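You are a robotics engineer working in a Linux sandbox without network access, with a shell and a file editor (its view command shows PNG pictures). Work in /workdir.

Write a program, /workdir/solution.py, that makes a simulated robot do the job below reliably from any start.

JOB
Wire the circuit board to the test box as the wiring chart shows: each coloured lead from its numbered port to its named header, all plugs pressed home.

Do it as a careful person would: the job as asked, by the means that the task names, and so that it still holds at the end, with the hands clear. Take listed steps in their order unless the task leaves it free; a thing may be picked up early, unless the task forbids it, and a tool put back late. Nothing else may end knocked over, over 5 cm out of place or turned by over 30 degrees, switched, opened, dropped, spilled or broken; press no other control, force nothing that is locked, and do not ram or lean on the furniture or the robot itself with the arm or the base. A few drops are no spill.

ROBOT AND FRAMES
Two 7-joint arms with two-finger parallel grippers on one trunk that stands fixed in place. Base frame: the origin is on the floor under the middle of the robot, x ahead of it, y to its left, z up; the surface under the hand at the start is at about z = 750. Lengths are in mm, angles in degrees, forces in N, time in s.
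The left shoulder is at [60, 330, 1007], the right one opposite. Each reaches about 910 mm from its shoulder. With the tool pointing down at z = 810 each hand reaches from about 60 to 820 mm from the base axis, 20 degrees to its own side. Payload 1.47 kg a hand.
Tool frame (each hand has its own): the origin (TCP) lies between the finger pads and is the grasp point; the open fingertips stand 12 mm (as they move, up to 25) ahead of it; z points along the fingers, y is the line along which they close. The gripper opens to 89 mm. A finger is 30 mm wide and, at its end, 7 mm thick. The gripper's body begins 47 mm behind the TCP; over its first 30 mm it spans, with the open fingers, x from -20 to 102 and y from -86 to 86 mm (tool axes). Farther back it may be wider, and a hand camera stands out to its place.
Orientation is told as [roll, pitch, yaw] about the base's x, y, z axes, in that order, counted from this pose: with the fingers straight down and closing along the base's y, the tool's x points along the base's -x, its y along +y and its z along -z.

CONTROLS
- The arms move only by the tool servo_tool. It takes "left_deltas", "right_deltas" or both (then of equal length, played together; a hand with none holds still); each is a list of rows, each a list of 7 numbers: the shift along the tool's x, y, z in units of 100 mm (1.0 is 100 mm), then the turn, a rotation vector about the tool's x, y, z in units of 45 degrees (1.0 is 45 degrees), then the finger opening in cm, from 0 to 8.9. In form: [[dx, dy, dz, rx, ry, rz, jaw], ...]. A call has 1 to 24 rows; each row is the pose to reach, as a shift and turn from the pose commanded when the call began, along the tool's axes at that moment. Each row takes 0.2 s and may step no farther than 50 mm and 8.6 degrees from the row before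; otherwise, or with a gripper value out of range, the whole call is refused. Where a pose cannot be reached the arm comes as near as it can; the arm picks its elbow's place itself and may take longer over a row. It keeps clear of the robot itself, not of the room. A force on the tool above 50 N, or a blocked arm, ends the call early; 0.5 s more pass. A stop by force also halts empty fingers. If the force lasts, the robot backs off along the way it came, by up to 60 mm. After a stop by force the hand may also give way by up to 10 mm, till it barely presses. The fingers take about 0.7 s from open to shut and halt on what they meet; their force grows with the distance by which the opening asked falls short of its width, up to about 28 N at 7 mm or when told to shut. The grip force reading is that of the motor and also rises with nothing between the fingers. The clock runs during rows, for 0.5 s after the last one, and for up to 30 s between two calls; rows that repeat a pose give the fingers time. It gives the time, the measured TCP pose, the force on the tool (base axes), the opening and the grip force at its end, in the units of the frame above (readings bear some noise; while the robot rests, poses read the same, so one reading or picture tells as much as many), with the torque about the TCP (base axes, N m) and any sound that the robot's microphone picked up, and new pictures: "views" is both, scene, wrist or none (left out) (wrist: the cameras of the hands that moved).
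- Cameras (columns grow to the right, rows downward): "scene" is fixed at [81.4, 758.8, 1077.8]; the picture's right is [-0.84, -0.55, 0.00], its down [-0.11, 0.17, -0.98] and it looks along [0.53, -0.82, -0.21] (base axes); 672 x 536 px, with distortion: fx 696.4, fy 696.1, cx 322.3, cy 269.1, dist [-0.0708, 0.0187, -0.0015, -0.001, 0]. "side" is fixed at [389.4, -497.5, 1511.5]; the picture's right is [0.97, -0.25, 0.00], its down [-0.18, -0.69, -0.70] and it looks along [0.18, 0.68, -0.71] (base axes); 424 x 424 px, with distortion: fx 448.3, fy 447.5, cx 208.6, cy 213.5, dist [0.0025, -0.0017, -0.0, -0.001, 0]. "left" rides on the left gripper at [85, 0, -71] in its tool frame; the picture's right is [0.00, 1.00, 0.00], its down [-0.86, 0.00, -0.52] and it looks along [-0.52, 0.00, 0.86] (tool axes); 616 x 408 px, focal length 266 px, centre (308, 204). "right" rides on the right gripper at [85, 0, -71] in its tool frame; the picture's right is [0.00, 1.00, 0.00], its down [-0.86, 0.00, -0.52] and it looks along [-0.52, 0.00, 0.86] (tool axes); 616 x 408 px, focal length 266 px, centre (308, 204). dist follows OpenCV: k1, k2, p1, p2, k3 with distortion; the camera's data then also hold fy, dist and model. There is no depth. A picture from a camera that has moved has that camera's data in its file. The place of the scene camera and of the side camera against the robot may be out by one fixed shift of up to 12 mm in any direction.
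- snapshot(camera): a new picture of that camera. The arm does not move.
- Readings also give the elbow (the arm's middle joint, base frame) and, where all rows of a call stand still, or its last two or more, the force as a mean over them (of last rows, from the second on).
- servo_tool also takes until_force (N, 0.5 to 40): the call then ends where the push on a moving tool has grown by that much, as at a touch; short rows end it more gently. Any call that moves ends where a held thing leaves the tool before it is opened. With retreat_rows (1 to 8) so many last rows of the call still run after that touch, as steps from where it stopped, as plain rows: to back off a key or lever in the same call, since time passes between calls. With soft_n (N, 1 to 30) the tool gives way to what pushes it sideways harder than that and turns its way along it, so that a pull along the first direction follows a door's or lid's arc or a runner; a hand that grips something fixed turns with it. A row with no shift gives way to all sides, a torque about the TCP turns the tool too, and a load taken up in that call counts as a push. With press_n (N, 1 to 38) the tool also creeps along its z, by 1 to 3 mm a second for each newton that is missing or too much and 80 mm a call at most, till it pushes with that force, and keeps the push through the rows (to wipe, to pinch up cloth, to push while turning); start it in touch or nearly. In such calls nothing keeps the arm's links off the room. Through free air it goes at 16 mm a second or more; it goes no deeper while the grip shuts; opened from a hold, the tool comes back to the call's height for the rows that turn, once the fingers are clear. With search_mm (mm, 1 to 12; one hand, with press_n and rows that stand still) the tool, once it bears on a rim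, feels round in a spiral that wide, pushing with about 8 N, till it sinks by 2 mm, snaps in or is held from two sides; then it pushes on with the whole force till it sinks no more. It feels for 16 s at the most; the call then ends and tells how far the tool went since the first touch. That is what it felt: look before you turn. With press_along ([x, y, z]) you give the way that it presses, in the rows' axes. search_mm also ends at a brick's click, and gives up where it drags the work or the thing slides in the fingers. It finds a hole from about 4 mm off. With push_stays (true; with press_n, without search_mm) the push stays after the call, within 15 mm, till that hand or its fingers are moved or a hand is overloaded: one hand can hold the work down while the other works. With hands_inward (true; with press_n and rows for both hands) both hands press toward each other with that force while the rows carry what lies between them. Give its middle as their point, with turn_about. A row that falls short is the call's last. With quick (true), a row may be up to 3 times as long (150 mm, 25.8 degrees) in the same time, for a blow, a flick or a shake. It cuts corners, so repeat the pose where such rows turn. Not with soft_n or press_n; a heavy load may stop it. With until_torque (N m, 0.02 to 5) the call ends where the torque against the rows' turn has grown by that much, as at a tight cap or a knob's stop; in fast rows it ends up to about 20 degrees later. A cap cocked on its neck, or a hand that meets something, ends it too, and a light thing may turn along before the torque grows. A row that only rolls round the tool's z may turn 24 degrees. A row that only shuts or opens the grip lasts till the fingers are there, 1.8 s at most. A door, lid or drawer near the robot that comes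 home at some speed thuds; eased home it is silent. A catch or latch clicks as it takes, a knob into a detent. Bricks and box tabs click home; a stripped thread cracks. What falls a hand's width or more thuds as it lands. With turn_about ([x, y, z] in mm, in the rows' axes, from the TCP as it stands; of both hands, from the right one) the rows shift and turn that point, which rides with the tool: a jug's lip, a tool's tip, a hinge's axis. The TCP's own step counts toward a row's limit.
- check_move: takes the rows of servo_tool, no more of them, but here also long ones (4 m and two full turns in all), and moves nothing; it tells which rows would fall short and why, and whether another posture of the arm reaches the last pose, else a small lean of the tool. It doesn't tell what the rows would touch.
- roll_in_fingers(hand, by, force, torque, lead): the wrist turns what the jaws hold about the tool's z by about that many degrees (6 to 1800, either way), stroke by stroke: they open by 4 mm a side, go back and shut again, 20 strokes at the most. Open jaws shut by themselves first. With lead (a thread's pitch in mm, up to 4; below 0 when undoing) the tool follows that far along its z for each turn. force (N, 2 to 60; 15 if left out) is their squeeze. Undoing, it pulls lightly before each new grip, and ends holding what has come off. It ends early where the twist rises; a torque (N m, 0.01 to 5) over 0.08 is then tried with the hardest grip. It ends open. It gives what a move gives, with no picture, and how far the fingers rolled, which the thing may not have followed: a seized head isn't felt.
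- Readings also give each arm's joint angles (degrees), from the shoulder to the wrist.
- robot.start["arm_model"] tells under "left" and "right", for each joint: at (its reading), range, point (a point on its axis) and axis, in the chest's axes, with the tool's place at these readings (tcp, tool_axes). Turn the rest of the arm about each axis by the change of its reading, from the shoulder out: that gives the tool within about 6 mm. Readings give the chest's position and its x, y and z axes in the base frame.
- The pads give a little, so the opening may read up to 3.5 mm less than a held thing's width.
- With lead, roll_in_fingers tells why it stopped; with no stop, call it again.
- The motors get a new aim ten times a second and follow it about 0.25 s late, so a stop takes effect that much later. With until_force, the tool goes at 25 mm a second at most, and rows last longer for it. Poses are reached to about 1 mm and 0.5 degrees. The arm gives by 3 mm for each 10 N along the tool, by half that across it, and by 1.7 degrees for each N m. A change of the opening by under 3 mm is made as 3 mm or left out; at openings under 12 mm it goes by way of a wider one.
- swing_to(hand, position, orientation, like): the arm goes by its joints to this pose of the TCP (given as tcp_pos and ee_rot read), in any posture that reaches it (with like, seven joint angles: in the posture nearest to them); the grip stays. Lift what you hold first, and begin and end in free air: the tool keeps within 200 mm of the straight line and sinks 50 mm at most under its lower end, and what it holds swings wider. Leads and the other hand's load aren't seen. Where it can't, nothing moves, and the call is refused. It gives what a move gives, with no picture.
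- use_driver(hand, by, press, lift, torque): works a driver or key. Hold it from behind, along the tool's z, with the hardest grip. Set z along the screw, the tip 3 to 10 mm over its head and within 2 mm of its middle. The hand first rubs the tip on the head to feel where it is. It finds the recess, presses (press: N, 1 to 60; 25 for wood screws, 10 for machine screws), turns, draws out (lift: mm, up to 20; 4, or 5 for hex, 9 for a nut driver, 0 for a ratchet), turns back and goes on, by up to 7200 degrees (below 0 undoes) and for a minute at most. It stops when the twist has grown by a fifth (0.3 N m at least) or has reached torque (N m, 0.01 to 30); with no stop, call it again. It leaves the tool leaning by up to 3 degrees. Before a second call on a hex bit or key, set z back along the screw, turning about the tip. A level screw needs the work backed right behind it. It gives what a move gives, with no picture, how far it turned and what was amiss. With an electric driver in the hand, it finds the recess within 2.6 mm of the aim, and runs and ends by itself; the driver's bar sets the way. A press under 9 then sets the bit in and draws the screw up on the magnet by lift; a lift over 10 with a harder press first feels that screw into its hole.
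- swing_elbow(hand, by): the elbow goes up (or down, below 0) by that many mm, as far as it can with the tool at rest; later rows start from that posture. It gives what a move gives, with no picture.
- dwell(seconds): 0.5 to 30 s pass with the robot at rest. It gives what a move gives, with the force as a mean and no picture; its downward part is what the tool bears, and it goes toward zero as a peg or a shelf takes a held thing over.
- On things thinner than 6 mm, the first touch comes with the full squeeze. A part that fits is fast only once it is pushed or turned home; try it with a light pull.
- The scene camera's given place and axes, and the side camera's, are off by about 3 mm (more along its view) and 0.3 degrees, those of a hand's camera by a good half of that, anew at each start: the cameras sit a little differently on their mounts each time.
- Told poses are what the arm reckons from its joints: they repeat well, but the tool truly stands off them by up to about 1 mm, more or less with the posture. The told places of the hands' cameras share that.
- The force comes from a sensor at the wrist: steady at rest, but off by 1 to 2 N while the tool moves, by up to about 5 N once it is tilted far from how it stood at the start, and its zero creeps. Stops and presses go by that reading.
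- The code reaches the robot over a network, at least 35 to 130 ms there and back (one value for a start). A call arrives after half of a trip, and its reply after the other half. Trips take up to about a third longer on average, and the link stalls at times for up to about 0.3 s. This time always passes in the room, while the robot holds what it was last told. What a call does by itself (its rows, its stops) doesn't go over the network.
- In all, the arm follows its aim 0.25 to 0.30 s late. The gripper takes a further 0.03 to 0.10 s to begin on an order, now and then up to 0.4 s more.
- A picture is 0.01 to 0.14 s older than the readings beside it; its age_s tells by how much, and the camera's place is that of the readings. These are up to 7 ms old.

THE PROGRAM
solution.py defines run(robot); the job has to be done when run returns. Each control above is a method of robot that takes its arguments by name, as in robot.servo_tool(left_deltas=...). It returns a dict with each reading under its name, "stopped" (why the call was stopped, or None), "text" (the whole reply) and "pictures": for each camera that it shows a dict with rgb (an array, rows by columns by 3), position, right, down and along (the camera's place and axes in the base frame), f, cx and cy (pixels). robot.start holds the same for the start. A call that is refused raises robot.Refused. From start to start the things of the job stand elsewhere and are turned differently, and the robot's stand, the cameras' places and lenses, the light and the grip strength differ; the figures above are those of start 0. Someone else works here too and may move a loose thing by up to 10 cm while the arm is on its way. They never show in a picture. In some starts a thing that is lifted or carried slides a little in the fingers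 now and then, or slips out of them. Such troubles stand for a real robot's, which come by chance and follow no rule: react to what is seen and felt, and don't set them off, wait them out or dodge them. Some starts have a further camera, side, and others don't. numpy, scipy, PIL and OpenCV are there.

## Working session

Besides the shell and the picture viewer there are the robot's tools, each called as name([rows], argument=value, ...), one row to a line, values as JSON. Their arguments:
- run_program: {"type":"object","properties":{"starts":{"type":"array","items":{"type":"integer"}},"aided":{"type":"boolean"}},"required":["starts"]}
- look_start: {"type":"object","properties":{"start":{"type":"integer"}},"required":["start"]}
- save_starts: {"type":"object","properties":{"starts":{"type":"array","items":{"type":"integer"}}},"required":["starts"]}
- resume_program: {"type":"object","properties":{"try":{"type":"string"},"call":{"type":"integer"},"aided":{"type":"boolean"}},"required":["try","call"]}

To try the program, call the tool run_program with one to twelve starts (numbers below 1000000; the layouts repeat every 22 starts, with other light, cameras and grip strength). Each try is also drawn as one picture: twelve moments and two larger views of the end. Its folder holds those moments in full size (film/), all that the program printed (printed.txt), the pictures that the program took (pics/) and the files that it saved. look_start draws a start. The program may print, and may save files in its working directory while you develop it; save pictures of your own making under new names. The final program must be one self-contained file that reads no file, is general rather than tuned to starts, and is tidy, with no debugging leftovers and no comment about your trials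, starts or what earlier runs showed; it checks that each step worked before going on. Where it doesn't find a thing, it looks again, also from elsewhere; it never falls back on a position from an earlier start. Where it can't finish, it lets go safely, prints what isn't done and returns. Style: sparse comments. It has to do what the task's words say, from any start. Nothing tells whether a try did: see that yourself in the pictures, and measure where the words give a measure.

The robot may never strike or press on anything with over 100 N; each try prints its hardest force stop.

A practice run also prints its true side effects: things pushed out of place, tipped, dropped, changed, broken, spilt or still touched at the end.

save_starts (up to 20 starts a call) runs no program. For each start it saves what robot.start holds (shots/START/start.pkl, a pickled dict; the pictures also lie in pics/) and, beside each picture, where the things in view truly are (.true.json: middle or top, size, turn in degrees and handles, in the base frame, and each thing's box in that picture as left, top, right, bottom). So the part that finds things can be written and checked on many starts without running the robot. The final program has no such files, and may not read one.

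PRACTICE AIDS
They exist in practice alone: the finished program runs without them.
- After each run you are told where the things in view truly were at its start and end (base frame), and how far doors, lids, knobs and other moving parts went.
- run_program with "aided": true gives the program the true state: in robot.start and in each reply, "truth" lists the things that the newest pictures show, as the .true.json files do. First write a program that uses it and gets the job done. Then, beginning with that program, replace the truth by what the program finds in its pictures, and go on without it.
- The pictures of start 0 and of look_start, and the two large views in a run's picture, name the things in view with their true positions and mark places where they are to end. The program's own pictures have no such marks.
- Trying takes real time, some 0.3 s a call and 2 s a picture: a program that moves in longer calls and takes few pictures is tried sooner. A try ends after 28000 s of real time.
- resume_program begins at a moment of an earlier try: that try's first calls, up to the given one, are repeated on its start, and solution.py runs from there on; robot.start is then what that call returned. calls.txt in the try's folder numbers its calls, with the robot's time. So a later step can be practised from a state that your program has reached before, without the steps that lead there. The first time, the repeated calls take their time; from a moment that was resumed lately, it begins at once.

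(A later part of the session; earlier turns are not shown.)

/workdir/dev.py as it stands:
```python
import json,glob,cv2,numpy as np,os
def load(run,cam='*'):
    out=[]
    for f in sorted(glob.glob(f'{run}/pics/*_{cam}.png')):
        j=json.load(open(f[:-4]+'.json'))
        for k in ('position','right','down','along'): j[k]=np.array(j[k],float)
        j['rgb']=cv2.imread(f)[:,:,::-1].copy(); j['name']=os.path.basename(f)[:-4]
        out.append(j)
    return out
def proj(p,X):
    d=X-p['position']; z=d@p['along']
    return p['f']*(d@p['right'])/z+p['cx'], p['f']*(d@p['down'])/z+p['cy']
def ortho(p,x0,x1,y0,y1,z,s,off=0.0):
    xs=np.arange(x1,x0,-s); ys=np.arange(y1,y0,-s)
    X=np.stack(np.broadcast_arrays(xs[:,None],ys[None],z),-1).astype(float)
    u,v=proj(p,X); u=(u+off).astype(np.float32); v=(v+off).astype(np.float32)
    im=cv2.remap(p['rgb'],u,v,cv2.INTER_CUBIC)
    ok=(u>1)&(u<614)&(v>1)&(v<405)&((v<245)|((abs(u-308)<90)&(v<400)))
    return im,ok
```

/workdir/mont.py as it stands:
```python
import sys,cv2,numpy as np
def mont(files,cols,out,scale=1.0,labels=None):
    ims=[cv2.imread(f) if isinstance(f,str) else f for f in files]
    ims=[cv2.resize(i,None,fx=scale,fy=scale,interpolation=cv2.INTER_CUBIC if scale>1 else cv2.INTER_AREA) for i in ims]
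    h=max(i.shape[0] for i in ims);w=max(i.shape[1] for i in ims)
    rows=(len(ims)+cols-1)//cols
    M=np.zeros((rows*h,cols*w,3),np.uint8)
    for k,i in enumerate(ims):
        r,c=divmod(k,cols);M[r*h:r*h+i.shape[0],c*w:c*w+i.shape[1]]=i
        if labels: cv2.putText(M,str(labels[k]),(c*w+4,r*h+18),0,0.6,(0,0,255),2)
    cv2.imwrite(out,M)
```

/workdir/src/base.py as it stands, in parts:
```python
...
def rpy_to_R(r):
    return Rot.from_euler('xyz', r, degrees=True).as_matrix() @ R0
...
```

View /workdir/v/a.png

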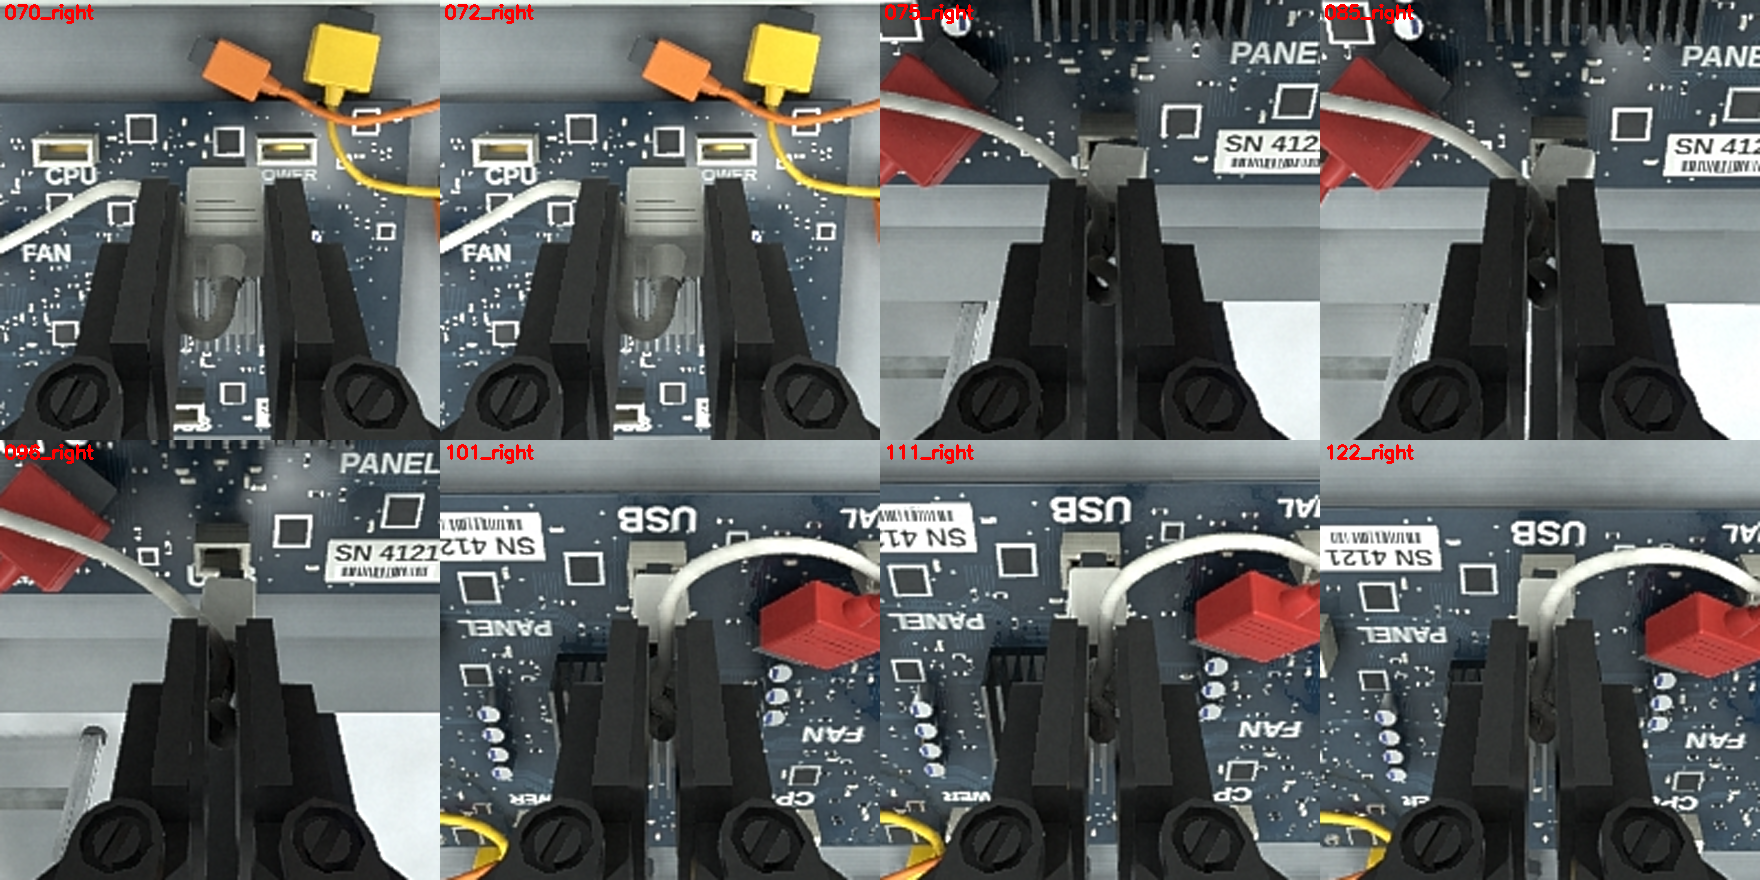

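```bash
cd /workdir
cat > gm.py <<'E'
from dev import *
exec(open('src/base.py').read())
from mont import mont
def tip(w): return 12+math.sqrt(55**2-(35.465-(88.8-w)/2)**2)-42.04
def gb(w):
    t=tip(w);B=[]
    for s in(1,-1):
        for x,y0,y1,z0,z1 in [(15,w/2,w/2+7,t-38,t),(8,w/2+7,w/2+13,t-45,t-10),(12,w/2+1,w/2+22,t-58,t-38),(12,12,max(58,w/2+42),-62,t-58)]:
            B.append([-x,x,*sorted([s*y0,s*y1]),z0,z1])
    B+=[[-30,30,-50,50,-150,-47],[-55,-30,-17,17,-115,-75],[70,102,-16,16,-100,-58],[30,75,-7,7,-125,-85],[-45,45,-45,45,-260,-150]]
    return B
def draw(im,p,T,R,B,s):
    for b in B:
        C=np.array([[x,y,z] for x in b[:2] for y in b[2:4] for z in b[4:]])@R.T+T
        if (((C-p['position'])@p['along'])<8).any(): continue
        u,v=proj(p,C)
        for i in range(8):
            for k in(1,2,4):
                if not i&k: cv2.line(im,(int(u[i]*s),int(v[i]*s)),(int(u[i|k]*s),int(v[i|k]*s)),(0,0,255),1)
P={p['name']:p for p in load('runs/005_start6')}
mt={'right':np.array([0.61,-0.39,4.57,-0.15,-1.32,0.07]),'left':np.array([-0.53,1.5,-1.18,0.47,-0.02,-0.79])}
def fix(p,h):
    p=dict(p);R=np.stack([p['right'],p['down'],p['along']],1);p['position']=p['position']+R@mt[h][:3];R=R@Rot.from_rotvec(mt[h][3:]/300).as_matrix();p['right'],p['down'],p['along']=R.T;return p
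A=(np.array([520.4,176.1,903.7]),rpy_to_R([-0.3,-45.2,-89.8]),16)
Bh=(np.array([519.6,113.4,935.6]),rpy_to_R([0,45.1,-89.6]),34)
out=[]
p=fix(P['062_right'],'right');im=cv2.resize((255*(p['rgb'][...,::-1]/255)**.55).astype(np.uint8),None,fx=2.6,fy=2.6,interpolation=cv2.INTER_CUBIC)
for T,R,w in(A,Bh): draw(im,p,T,R,gb(w),2.6)
out.append(im[:,330:1270])
p=[q for q in load('runs/004_start6') if q['name']=='042_scene'][0];im=cv2.resize((255*(p['rgb'][...,::-1]/255)**.55).astype(np.uint8),None,fx=3.5,fy=3.5,interpolation=cv2.INTER_CUBIC)
draw(im,p,np.array([450.2,130.7,950.0]),rpy_to_R([0.2,0.1,-179.8]),gb(0),3.5)
out.append(im[:1060,850:1700])
mont(out,2,'v/a.png')
E
python3 gm.py
```

```text
(no output)
```

View /workdir/v/a.png

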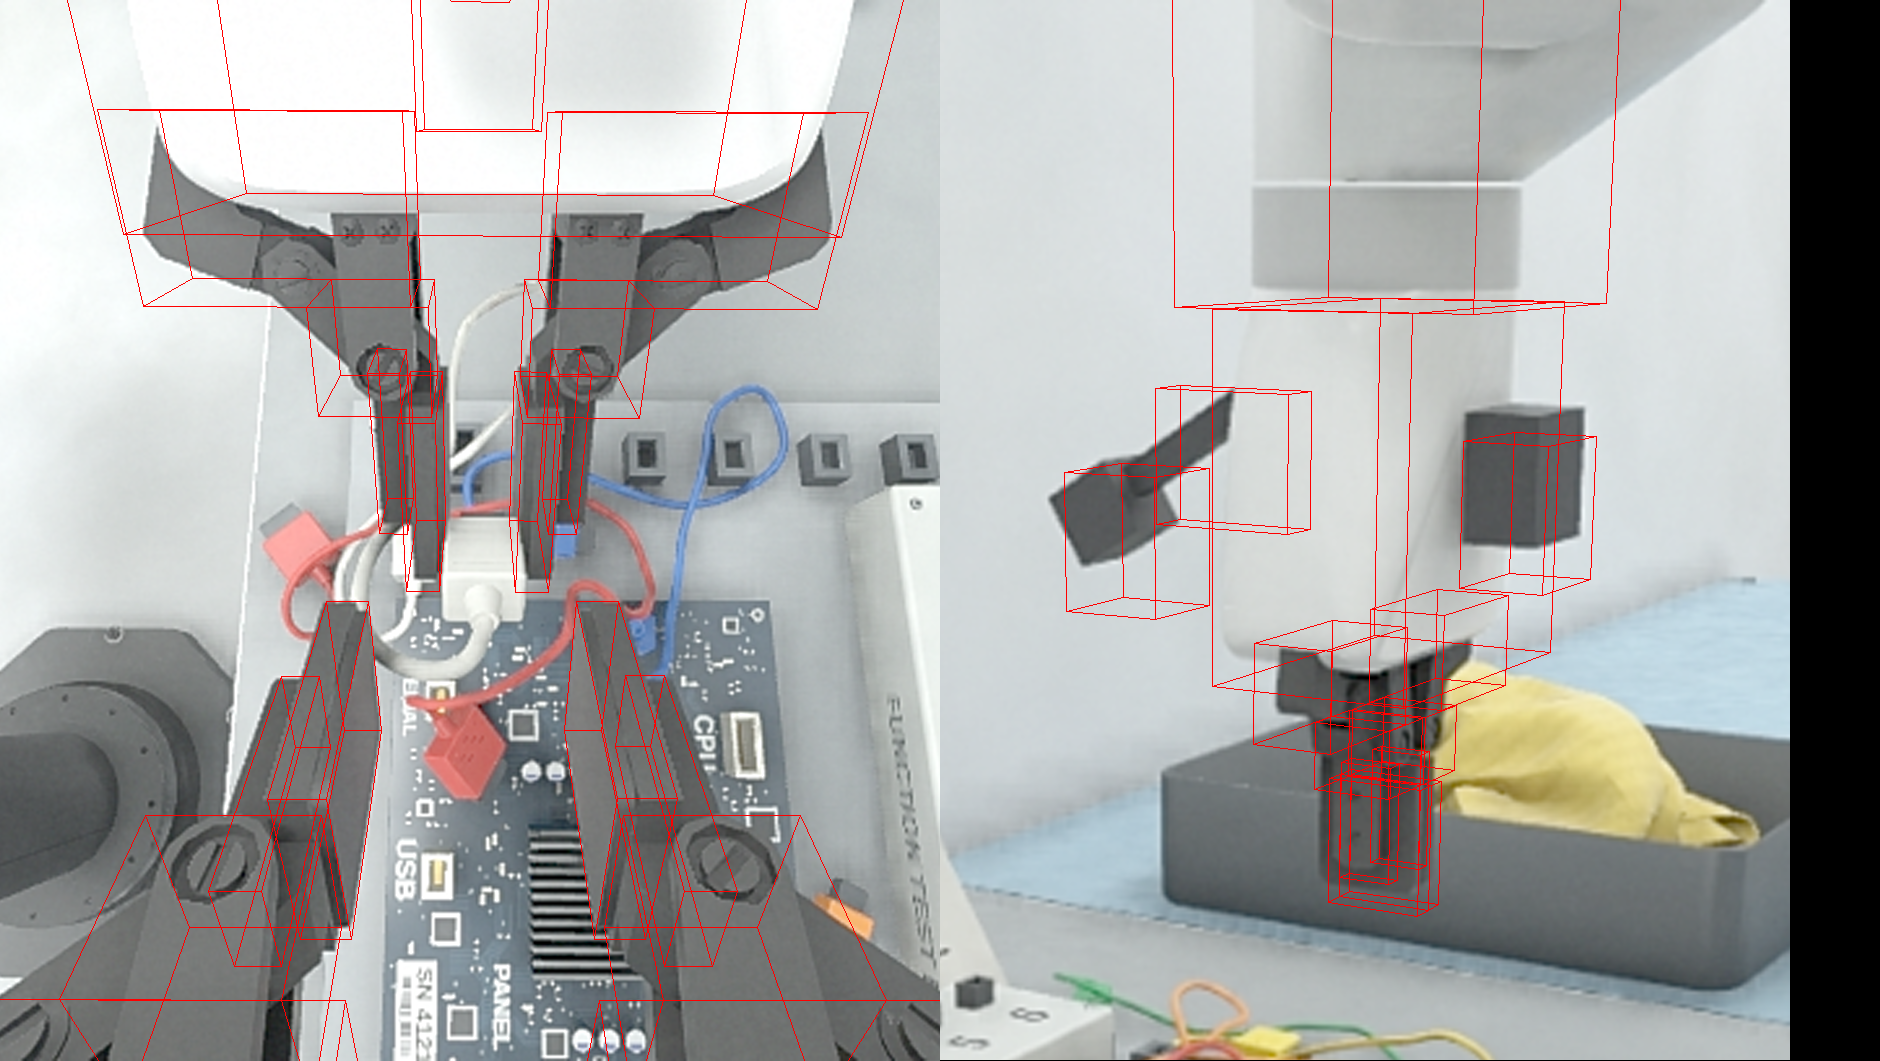

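```bash
cd /workdir; ls; cat src/base.py; cat dev.py; cat mont.py; ls runs; ls v | head -100
```

```text
ba.pkl
ba.py
dev.py
e1.py
e2.py
e3.py
gm.py
mont.py
pics
runs
shots
solution.py
src
start0
v
import math
import time
import numpy as np
import cv2
from scipy.spatial.transform import Rotation as Rot

R0 = np.diag([-1.0, 1.0, -1.0])
CAM_P = np.array([85.0, 0.0, -71.0])
CAM_R = np.array([[0, -0.8562, -0.5167], [1, 0, 0], [0, -0.5167, 0.8562]])
UP = np.array([0, 0, 1.0])
def unit(v):
    v = np.asarray(v, float)
    return v / (np.linalg.norm(v) + 1e-12)
def rpy_to_R(r):
    return Rot.from_euler('xyz', r, degrees=True).as_matrix() @ R0
def R_to_rpy(R):
    return Rot.from_matrix(R @ R0).as_euler('xyz', degrees=True)
def rot(axis, deg):
    return Rot.from_rotvec(unit(axis) * math.radians(deg)).as_matrix()
def angle(Ra, Rb):
    return math.degrees(math.acos(np.clip((np.trace(Ra.T @ Rb) - 1) / 2, -1, 1)))

class Arm:
    def __init__(s, model, chest):
        s.at = np.radians(model['at'])
        s.lo, s.hi = np.radians(model['range']).T
        s.pt = np.array(model['point']) + chest
        s.ax = np.array([unit(a) for a in model['axis']])
        s.tcp = np.array(model['tcp']) + chest
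        s.R = np.array(model['tool_axes']).T
        s.K = np.array([np.cross(np.eye(3), a) for a in s.ax])
    def fk(s, q):
        n = len(q)
        R, t = np.tile(np.eye(3), (n, 1, 1)), np.zeros((n, 3))
        pts, axes = np.empty((n, 7, 3)), np.empty((n, 7, 3))
        for j in range(7):
            pts[:, j], axes[:, j] = R @ s.pt[j] + t, R @ s.ax[j]
            d = (q[:, j] - s.at[j])[:, None, None]
            R = R @ (np.eye(3) + np.sin(d) * s.K[j] + (1 - np.cos(d)) * (s.K[j] @ s.K[j]))
            t = pts[:, j] - R @ s.pt[j]
        return R @ s.tcp + t, R @ s.R, pts, axes

class Bot:
    def __init__(s, robot):
        s.r = robot
        s.last = robot.start
        s.jaw = {h: robot.start[h + '_gripper_width'] for h in ('left', 'right')}
    def pose(s, h):
        return np.array(s.last[h + '_tcp_pos'], float), rpy_to_R(s.last[h + '_ee_rot'])
    def move(s, h, p=None, R=None, jaw=None, step=45.0, turn=8.0, hold=0, **kw):
        p0, Ra = s.pose(h)
        p = p0 if p is None else np.array(p, float)
        R = Ra if R is None else R
        if jaw is not None: s.jaw[h] = jaw
        rv = Rot.from_matrix(Ra.T @ R).as_rotvec()
        n = max(1, math.ceil(np.linalg.norm(p - p0) / step), math.ceil(math.degrees(np.linalg.norm(rv)) / turn))
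        way = [(p0 + (p - p0) * k / n, Ra @ Rot.from_rotvec(rv * k / n).as_matrix()) for k in range(1, n + 1)]
        way += [way[-1]] * hold
        views = kw.pop('views', None)
        while way:
            part, way = way[:24], way[24:]
            pc, Rc = s.pose(h)
            rows = [[*(Rc.T @ (q - pc) / 100), *(np.degrees(Rot.from_matrix(Rc.T @ Q).as_rotvec()) / 45), min(8.9, s.jaw[h] / 10)] for q, Q in part]
            rows = [[float(x) for x in r] for r in rows]
            k = dict(kw)
            if views and not way: k['views'] = views
            s.last = s.r.servo_tool(**{h + '_deltas': rows}, **k)
            if s.last['stopped']:
                break
        return s.last
    def snap(s, c):
        return s.r.snapshot(camera=c)['pictures'][c]
def short(r, h):
    return f"t={r['t']} {h} p={r[h+'_tcp_pos']} r={r[h+'_ee_rot']} F={r[h+'_ft_force']} w={r[h+'_gripper_width']} g={r[h+'_gripper_force']} q={r[h+'_joint angles']} stop={r['stopped']}"
def extra(r):
    std=('t:','left_','right_','chest')
    return [l for l in r['text'].split('\n') if not l.startswith(std)]
def cam_pose(target, dist, yaw, elev):
    R = rpy_to_R([0, -(90 - elev - 31.1), yaw])
    return np.array(target) - R @ CAM_R[:, 2] * dist - R @ CAM_P, R
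import json,glob,cv2,numpy as np,os
def load(run,cam='*'):
    out=[]
    for f in sorted(glob.glob(f'{run}/pics/*_{cam}.png')):
        j=json.load(open(f[:-4]+'.json'))
        for k in ('position','right','down','along'): j[k]=np.array(j[k],float)
        j['rgb']=cv2.imread(f)[:,:,::-1].copy(); j['name']=os.path.basename(f)[:-4]
        out.append(j)
    return out
def proj(p,X):
    d=X-p['position']; z=d@p['along']
    return p['f']*(d@p['right'])/z+p['cx'], p['f']*(d@p['down'])/z+p['cy']
def ortho(p,x0,x1,y0,y1,z,s,off=0.0):
    xs=np.arange(x1,x0,-s); ys=np.arange(y1,y0,-s)
    X=np.stack(np.broadcast_arrays(xs[:,None],ys[None],z),-1).astype(float)
    u,v=proj(p,X); u=(u+off).astype(np.float32); v=(v+off).astype(np.float32)
    im=cv2.remap(p['rgb'],u,v,cv2.INTER_CUBIC)
    ok=(u>1)&(u<614)&(v>1)&(v<405)&((v<245)|((abs(u-308)<90)&(v<400)))
    return im,ok
import sys,cv2,numpy as np
def mont(files,cols,out,scale=1.0,labels=None):
    ims=[cv2.imread(f) if isinstance(f,str) else f for f in files]
    ims=[cv2.resize(i,None,fx=scale,fy=scale,interpolation=cv2.INTER_CUBIC if scale>1 else cv2.INTER_AREA) for i in ims]
    h=max(i.shape[0] for i in ims);w=max(i.shape[1] for i in ims)
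    rows=(len(ims)+cols-1)//cols
    M=np.zeros((rows*h,cols*w,3),np.uint8)
    for k,i in enumerate(ims):
        r,c=divmod(k,cols);M[r*h:r*h+i.shape[0],c*w:c*w+i.shape[1]]=i
        if labels: cv2.putText(M,str(labels[k]),(c*w+4,r*h+18),0,0.6,(0,0,255),2)
    cv2.imwrite(out,M)
003_start0
004_start0
004_start11
004_start6
004_start9
005_start6
006_start6
a.png
b.png
c.png
d.png
```

```bash
cd /workdir; cat ba.py; cat e1.py; cat e3.py; cat gm.py
```

```text
from dev import *
from scipy.optimize import least_squares
from scipy.spatial.transform import Rotation as Rot
from scipy.ndimage import map_coordinates
import pickle
M=dict(bx=75,by=95,bz1=15.6,bz0=14,px=167,pz0=47,pz1=57,phx=5.5,phn=7.5,phw=11.5,
  hy=157,hz1=20,hhx=8,hhn=10,hhw=14,ez1=25.6,ehx=5.5,ehn=7.5,ehw=11.5)
for i in range(6): M[f'py{i}']=105-42*i
for i,x in enumerate([-46,-11,31,66,106,141]): M[f'hx{i}']=x
for n,(x,y) in dict(fan=(12,80),pow=(60,-46),usb=(-56,-5),ser=(-57,56),cpu=(60,42),pan=(-34,-76)).items(): M[n+'x']=x;M[n+'y']=y
names=list(M)
def boxes(m):
    B=[(0,0,m['bx'],m['by'],m['bz0'],m['bz1'],-1)]
    for i in range(6): B.append((m['px'],m[f'py{i}'],m['phx'],m['phw'] if i in(1,4) else m['phn'],m['pz0'],m['pz1'],-1))
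    for i in range(5):
        for s in(1,-1): B.append((m[f'hx{i}'],s*m['hy'],m['hhx'],m['hhw'] if i<2 else m['hhn'],8,m['hz1'],-1))
    for n in('fan','pow','usb','ser','cpu','pan'):
        a,b=m['ehx'],m['ehw'] if n in('pow','cpu') else m['ehn']
        if n in('fan','pan'): a,b=b,a
        B.append((m[n+'x'],m[n+'y'],a,b,m['bz1'],m['ez1'],1))
    return np.array(B,float)
def cam(p,fx,mt,dv):
    R=np.stack([p['right'],p['down'],p['along']],1); R=Rot.from_matrix(R).as_matrix()
    c=p['position']+R@mt[:3]+dv[:3]; R=Rot.from_rotvec(dv[3:]/300).as_matrix()@R@Rot.from_rotvec(mt[3:6]/300).as_matrix()
    F=Rot.from_euler('z',fx[3]/300).as_matrix()
    return F.T@(c-fx[:3]),F.T@R
def pr(p,c,R,X,k=0):
    d=(X-c)@R; return d[:,:2]/d[:,2:]*p['f']*(1+k/300)+[p['cx']+OFF[0],p['cy']+OFF[1]]
OFF=[-0.5,-0.5]
def pts(B,bi,s): 
    b=B[bi]; return np.stack([b[:,0]+s[:,0]*b[:,2],b[:,1]+s[:,1]*b[:,3],(b[:,4]+b[:,5])/2+s[:,2]*(b[:,5]-b[:,4])/2],1)
def match(p,c,R,B,rng,k):
    bi,S,T=[],[],[]
    for i,b in enumerate(B):
        ctr=np.array([b[0],b[1],(b[4]+b[5])/2]);h=np.array([b[2],b[3],(b[5]-b[4])/2]);e=(c-ctr)/h
        for ax in range(3):
            a1,a2=(ax+1)%3,(ax+2)%3
            for s1 in(1,-1):
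                for s2 in(1,-1):
                    if (e[a1]*s1>1)!=(e[a2]*s2>1):
                        if b[6]>0 and (ax==2 or (a1==2 and s1<0) or (a2==2 and s2<0)): continue
                        for t in np.linspace(-1,1,max(2,int(h[ax]/(2 if i else 4)))+2)[1:-1]:
                            s=np.zeros(3);s[ax]=t;s[a1]=s1;s[a2]=s2;bi.append(i);S.append(s);T.append(np.eye(3)[ax])
    bi,S,T=np.array(bi),np.array(S),np.array(T)
    X=pts(B,bi,S);u=pr(p,c,R,X,k);t=pr(p,c,R,X+T*.1,k)-u;n=np.stack([t[:,1],-t[:,0]],1);n/=np.linalg.norm(n,axis=1)[:,None]
    n*=np.sign(((u-pr(p,c,R,pts(B,bi,S*0),k))*n).sum(1))[:,None]
    o=np.arange(-rng,rng+.01,.25);q=u[:,None]+n[:,None]*o[None,:,None]
    f=lambda im,q:map_coordinates(im,[q[...,1],q[...,0]],order=1,mode='nearest')
    g=(f(p['g'],q+n[:,None]*.75)-f(p['g'],q-n[:,None]*.75))*-B[bi,6][:,None]
    j=g.argmax(1);r=np.arange(len(j));uu=q[r,j]
    ok=(g[r,j]>20)&(j>0)&(j<len(o)-1)&(u[:,0]>5)&(u[:,0]<610)&(u[:,1]>5)&((u[:,1]<240)|((abs(u[:,0]-308)<85)&(u[:,1]<395)))&(f(p['s'],uu)<45)
    return bi[ok],S[ok],uu[ok],n[ok]
runs={0:(566,50),6:(561,70),9:None,11:None}
V=[];fx={};mt={}
for s in runs:
    for h in('right','left'):
        mt[s,h]=np.zeros(7)
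        for p in load(f'runs/004_start{s}',h)[1:12]:
            p['g']=p['rgb'].mean(2);p['s']=cv2.dilate(np.ptp(p['rgb'][...,:3].astype(np.float32),axis=2),np.ones((5,5)))*0.7;p['k']=(s,h);p['dv']=np.zeros(6);V.append(p)
    p=V[-22];im,ok=ortho(p,350,850,-250,350,766,1.0);d=(im.mean(2)<110).astype(np.float32)*ok
    T=np.zeros((300,380),np.float32)-0.2;B=boxes(M)
    for b in B[:1].tolist()+B[7:17].tolist(): T[int(200-b[0]-b[2]):int(200-b[0]+b[2]),int(190-b[1]-b[3]):int(190-b[1]+b[3])]=1
    _,_,_,l=cv2.minMaxLoc(cv2.matchTemplate(d,T,cv2.TM_CCOEFF));fx[s]=np.array([850-l[1]-200,350-l[0]-190,750,0.]);print(s,fx[s])
from scipy.sparse import lil_matrix
for it,rng in enumerate([7,6,4,3,2,2,1.5,1.5]):
    B=boxes(M);C=[match(p,*cam(p,fx[p['k'][0]],mt[p['k']],p['dv']),B,rng,mt[p['k']][6]) for p in V]
    x0=np.concatenate([[M[n] for n in names]]+list(fx.values())+list(mt.values())+[p['dv'] for p in V])
    nm=len(names);of=nm;om=of+4*len(fx);ov=om+7*len(mt);ks=list(fx);km=list(mt)
    M0=np.array([M[n] for n in names])
    def rv(x,i):
        p=V[i];bi,S,u,n=C[i];a=ks.index(p['k'][0]);b=km.index(p['k']);m=x[om+7*b:om+7*b+7]
        c,R=cam(p,x[of+4*a:of+4*a+4],m,x[ov+6*i:ov+6*i+6])
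        return ((pr(p,c,R,pts(boxes(dict(zip(names,x))),bi,S),m[6])-u)*n).sum(1)
    H=np.zeros((len(x0),)*2);g=np.zeros(len(x0));allr=[]
    for i,p in enumerate(V):
        a=ks.index(p['k'][0]);b=km.index(p['k']);idx=list(range(nm))+list(range(of+4*a,of+4*a+4))+list(range(om+7*b,om+7*b+7))+list(range(ov+6*i,ov+6*i+6))
        r=rv(x0,i);J=np.stack([(rv(x0+np.eye(len(x0))[j]*.01,i)-r)/.01 for j in idx],1);w=1/(1+(r/(rng/4))**2)
        H[np.ix_(idx,idx)]+=J.T@(J*w[:,None]);g[idx]+=J.T@(w*r);allr+=list(r)
    W=np.zeros(len(x0));ref=x0.copy();W[:nm]=.01 if it>0 else 1e3;W[names.index('bz1')]=1e4;W[om:ov]=1/4.;ref[om:]=0;W[ov:]=np.tile([1/.3**2]*3+[1/.3**2]*3,len(V));W[of+2:om:4]=1e3;ref[of+2:om:4]=750
    x=x0-np.linalg.solve(H+np.diag(W),g+W*(x0-ref))
    M=dict(zip(names,x[:nm]))
    for a,k in enumerate(ks): fx[k]=x[of+4*a:of+4*a+4]
    for a,k in enumerate(km): mt[k]=x[om+7*a:om+7*a+7]
    for i,p in enumerate(V): p['dv']=x[ov+6*i:ov+6*i+6]
    print(it,len(allr),np.median(np.abs(allr)))
np.set_printoptions(precision=2,suppress=True)
print({k:round(float(v),2) for k,v in M.items()});print(fx)
for k in mt:print(k,mt[k])
print(np.std([p['dv'] for p in V],0))
out=[]
for p in V:
    c,R=cam(p,fx[p['k'][0]],mt[p['k']],p['dv']);out.append(dict(rgb=p['rgb'],position=c,right=R[:,0],down=R[:,1],along=R[:,2],f=p['f']*(1+mt[p['k']][6]/300),cx=p['cx']-.5,cy=p['cy']-.5,k=p['k']))
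pickle.dump(out,open('ba.pkl','wb'))
def look(b,h,target,dist,yaw,elev,name):
    p,R=cam_pose(target,dist,yaw,elev)
    t=time.time()
    r=b.move(h,p,R,views='wrist',hold=1)
    print(name,np.round(p),short(r,h),extra(r),round(time.time()-t,1))
    return r
def run(robot):
    import os
    print(os.getcwd(),os.cpu_count(),os.uname())
    b=Bot(robot)
    b.move('left',[330,430,1060],rpy_to_R([0,0,90]))
    b.move('right',[370,-250,1060],rpy_to_R([0,0,-90]))
    b.move('left',[330,430,1060],rpy_to_R([0,0,180]))
    b.move('right',[370,-250,1060],rpy_to_R([0,0,-180]))
    for h in ('right','left'):
        look(b,h,[600,50,765],330,180,90,'top')
        look(b,h,[600,-50,765],230,180,90,'a')
        look(b,h,[600,150,765],230,180,90,'a')
        look(b,h,[540,100,765],210,180,90,'a')
        look(b,h,[540,0,765],210,180,90,'a')
        look(b,h,[640,0,765],210,180,90,'b')
        look(b,h,[640,100,765],210,180,90,'b')
        look(b,h,[710,100,785],190,180,90,'c')
        look(b,h,[710,0,785],190,180,90,'d')
        look(b,h,[640,50,785],250,180,115,'d')
        look(b,h,[500,50,785],240,180,65,'d')
        if h=='right': b.move('right',[370,-330,1060],rpy_to_R([0,0,-180]))
    b.move('left',[450,130,950],rpy_to_R([0,0,180]))
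    for j in (60,40,24,16,0):
        print(short(b.move('left',jaw=j,hold=3,views='both'),'left'))
    b.move('left',[450,130,950],rpy_to_R([0,0,120]),views='both')
    p,R=cam_pose([450,130,980],230,-90,0)
    print(p)
    b.move('right',[450,-250,1050],rpy_to_R([0,0,-90]))
def run(robot):
    b=Bot(robot); LOG=open('log.txt','w'); b.jaw={'left':34,'right':0}
    h='right'
    def L(n,r):
        tr=[(t['centre'],t['yaw'],t['tilt']) for t in r.get('truth',[]) if t['name']=='white plug'][:1]
        print(n,f"t={r['t']} p={r[h+'_tcp_pos']} r={r[h+'_ee_rot']} F={r[h+'_ft_force']} w={r[h+'_gripper_width']}",[e[:70] for e in extra(r) if 'allow' not in e],tr if r['pictures'] else '',round(time.time()-t0),file=LOG,flush=True)
    t0=time.time()
    def rel(d,**k):
        R=b.pose(h)[1]; row=[*(R.T@np.array(d,float)/100),0,0,0,0]
        b.last=robot.servo_tool(right_deltas=[[float(x) for x in row]]*k.pop('n',2),**k); return b.last
    S=np.array([506.9,65.0,776.6])
    for yaw in (180,0):
        R=rpy_to_R([0,0,-yaw])
        if yaw==0:
            b.move(h,S+[0,0,100],rpy_to_R([0,0,-90]))
        b.move(h,S+[0,0,100],R)
        b.move(h,S+[0,0,52],R,step=15)
        L('above',b.move(h,S+[0,0,50],R,hold=1,views='wrist'))
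        for k in range(8):
            L('in',rel([0,0,-2]))
        L('seated',rel([0,0,0],views='wrist'))
        for k in range(9):
            L('pull',rel([0,0,2]))
        L('out',b.move(h,S+[0,0,70],step=10,views='wrist'))
    for off in ([2,2],[-3,1]):
        L('above',b.move(h,S+[*off,50],R,hold=1,step=10,views='wrist'))
        L('search',b.move(h,hold=1,press_n=20,search_mm=5,views='wrist'))
        L('out',b.move(h,b.pose(h)[0]+[0,0,30],step=5,views='wrist'))
from dev import *
exec(open('src/base.py').read())
from mont import mont
def tip(w): return 12+math.sqrt(55**2-(35.465-(88.8-w)/2)**2)-42.04
def gb(w):
    t=tip(w);B=[]
    for s in(1,-1):
        for x,y0,y1,z0,z1 in [(15,w/2,w/2+7,t-38,t),(8,w/2+7,w/2+13,t-45,t-10),(12,w/2+1,w/2+22,t-58,t-38),(12,12,max(58,w/2+42),-62,t-58)]:
            B.append([-x,x,*sorted([s*y0,s*y1]),z0,z1])
    B+=[[-30,30,-50,50,-150,-47],[-55,-30,-17,17,-115,-75],[70,102,-16,16,-100,-58],[30,75,-7,7,-125,-85],[-45,45,-45,45,-260,-150]]
    return B
def draw(im,p,T,R,B,s):
    for b in B:
        C=np.array([[x,y,z] for x in b[:2] for y in b[2:4] for z in b[4:]])@R.T+T
        if (((C-p['position'])@p['along'])<8).any(): continue
        u,v=proj(p,C)
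        for i in range(8):
            for k in(1,2,4):
                if not i&k: cv2.line(im,(int(u[i]*s),int(v[i]*s)),(int(u[i|k]*s),int(v[i|k]*s)),(0,0,255),1)
P={p['name']:p for p in load('runs/005_start6')}
mt={'right':np.array([0.61,-0.39,4.57,-0.15,-1.32,0.07]),'left':np.array([-0.53,1.5,-1.18,0.47,-0.02,-0.79])}
def fix(p,h):
    p=dict(p);R=np.stack([p['right'],p['down'],p['along']],1);p['position']=p['position']+R@mt[h][:3];R=R@Rot.from_rotvec(mt[h][3:]/300).as_matrix();p['right'],p['down'],p['along']=R.T;return p
A=(np.array([520.4,176.1,903.7]),rpy_to_R([-0.3,-45.2,-89.8]),16)
Bh=(np.array([519.6,113.4,935.6]),rpy_to_R([0,45.1,-89.6]),34)
out=[]
p=fix(P['062_right'],'right');im=cv2.resize((255*(p['rgb'][...,::-1]/255)**.55).astype(np.uint8),None,fx=2.6,fy=2.6,interpolation=cv2.INTER_CUBIC)
for T,R,w in(A,Bh): draw(im,p,T,R,gb(w),2.6)
out.append(im[:,330:1270])
p=[q for q in load('runs/004_start6') if q['name']=='042_scene'][0];im=cv2.resize((255*(p['rgb'][...,::-1]/255)**.55).astype(np.uint8),None,fx=3.5,fy=3.5,interpolation=cv2.INTER_CUBIC)
draw(im,p,np.array([450.2,130.7,950.0]),rpy_to_R([0.2,0.1,-179.8]),gb(0),3.5)
out.append(im[:1060,850:1700])
mont(out,2,'v/a.png')
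```

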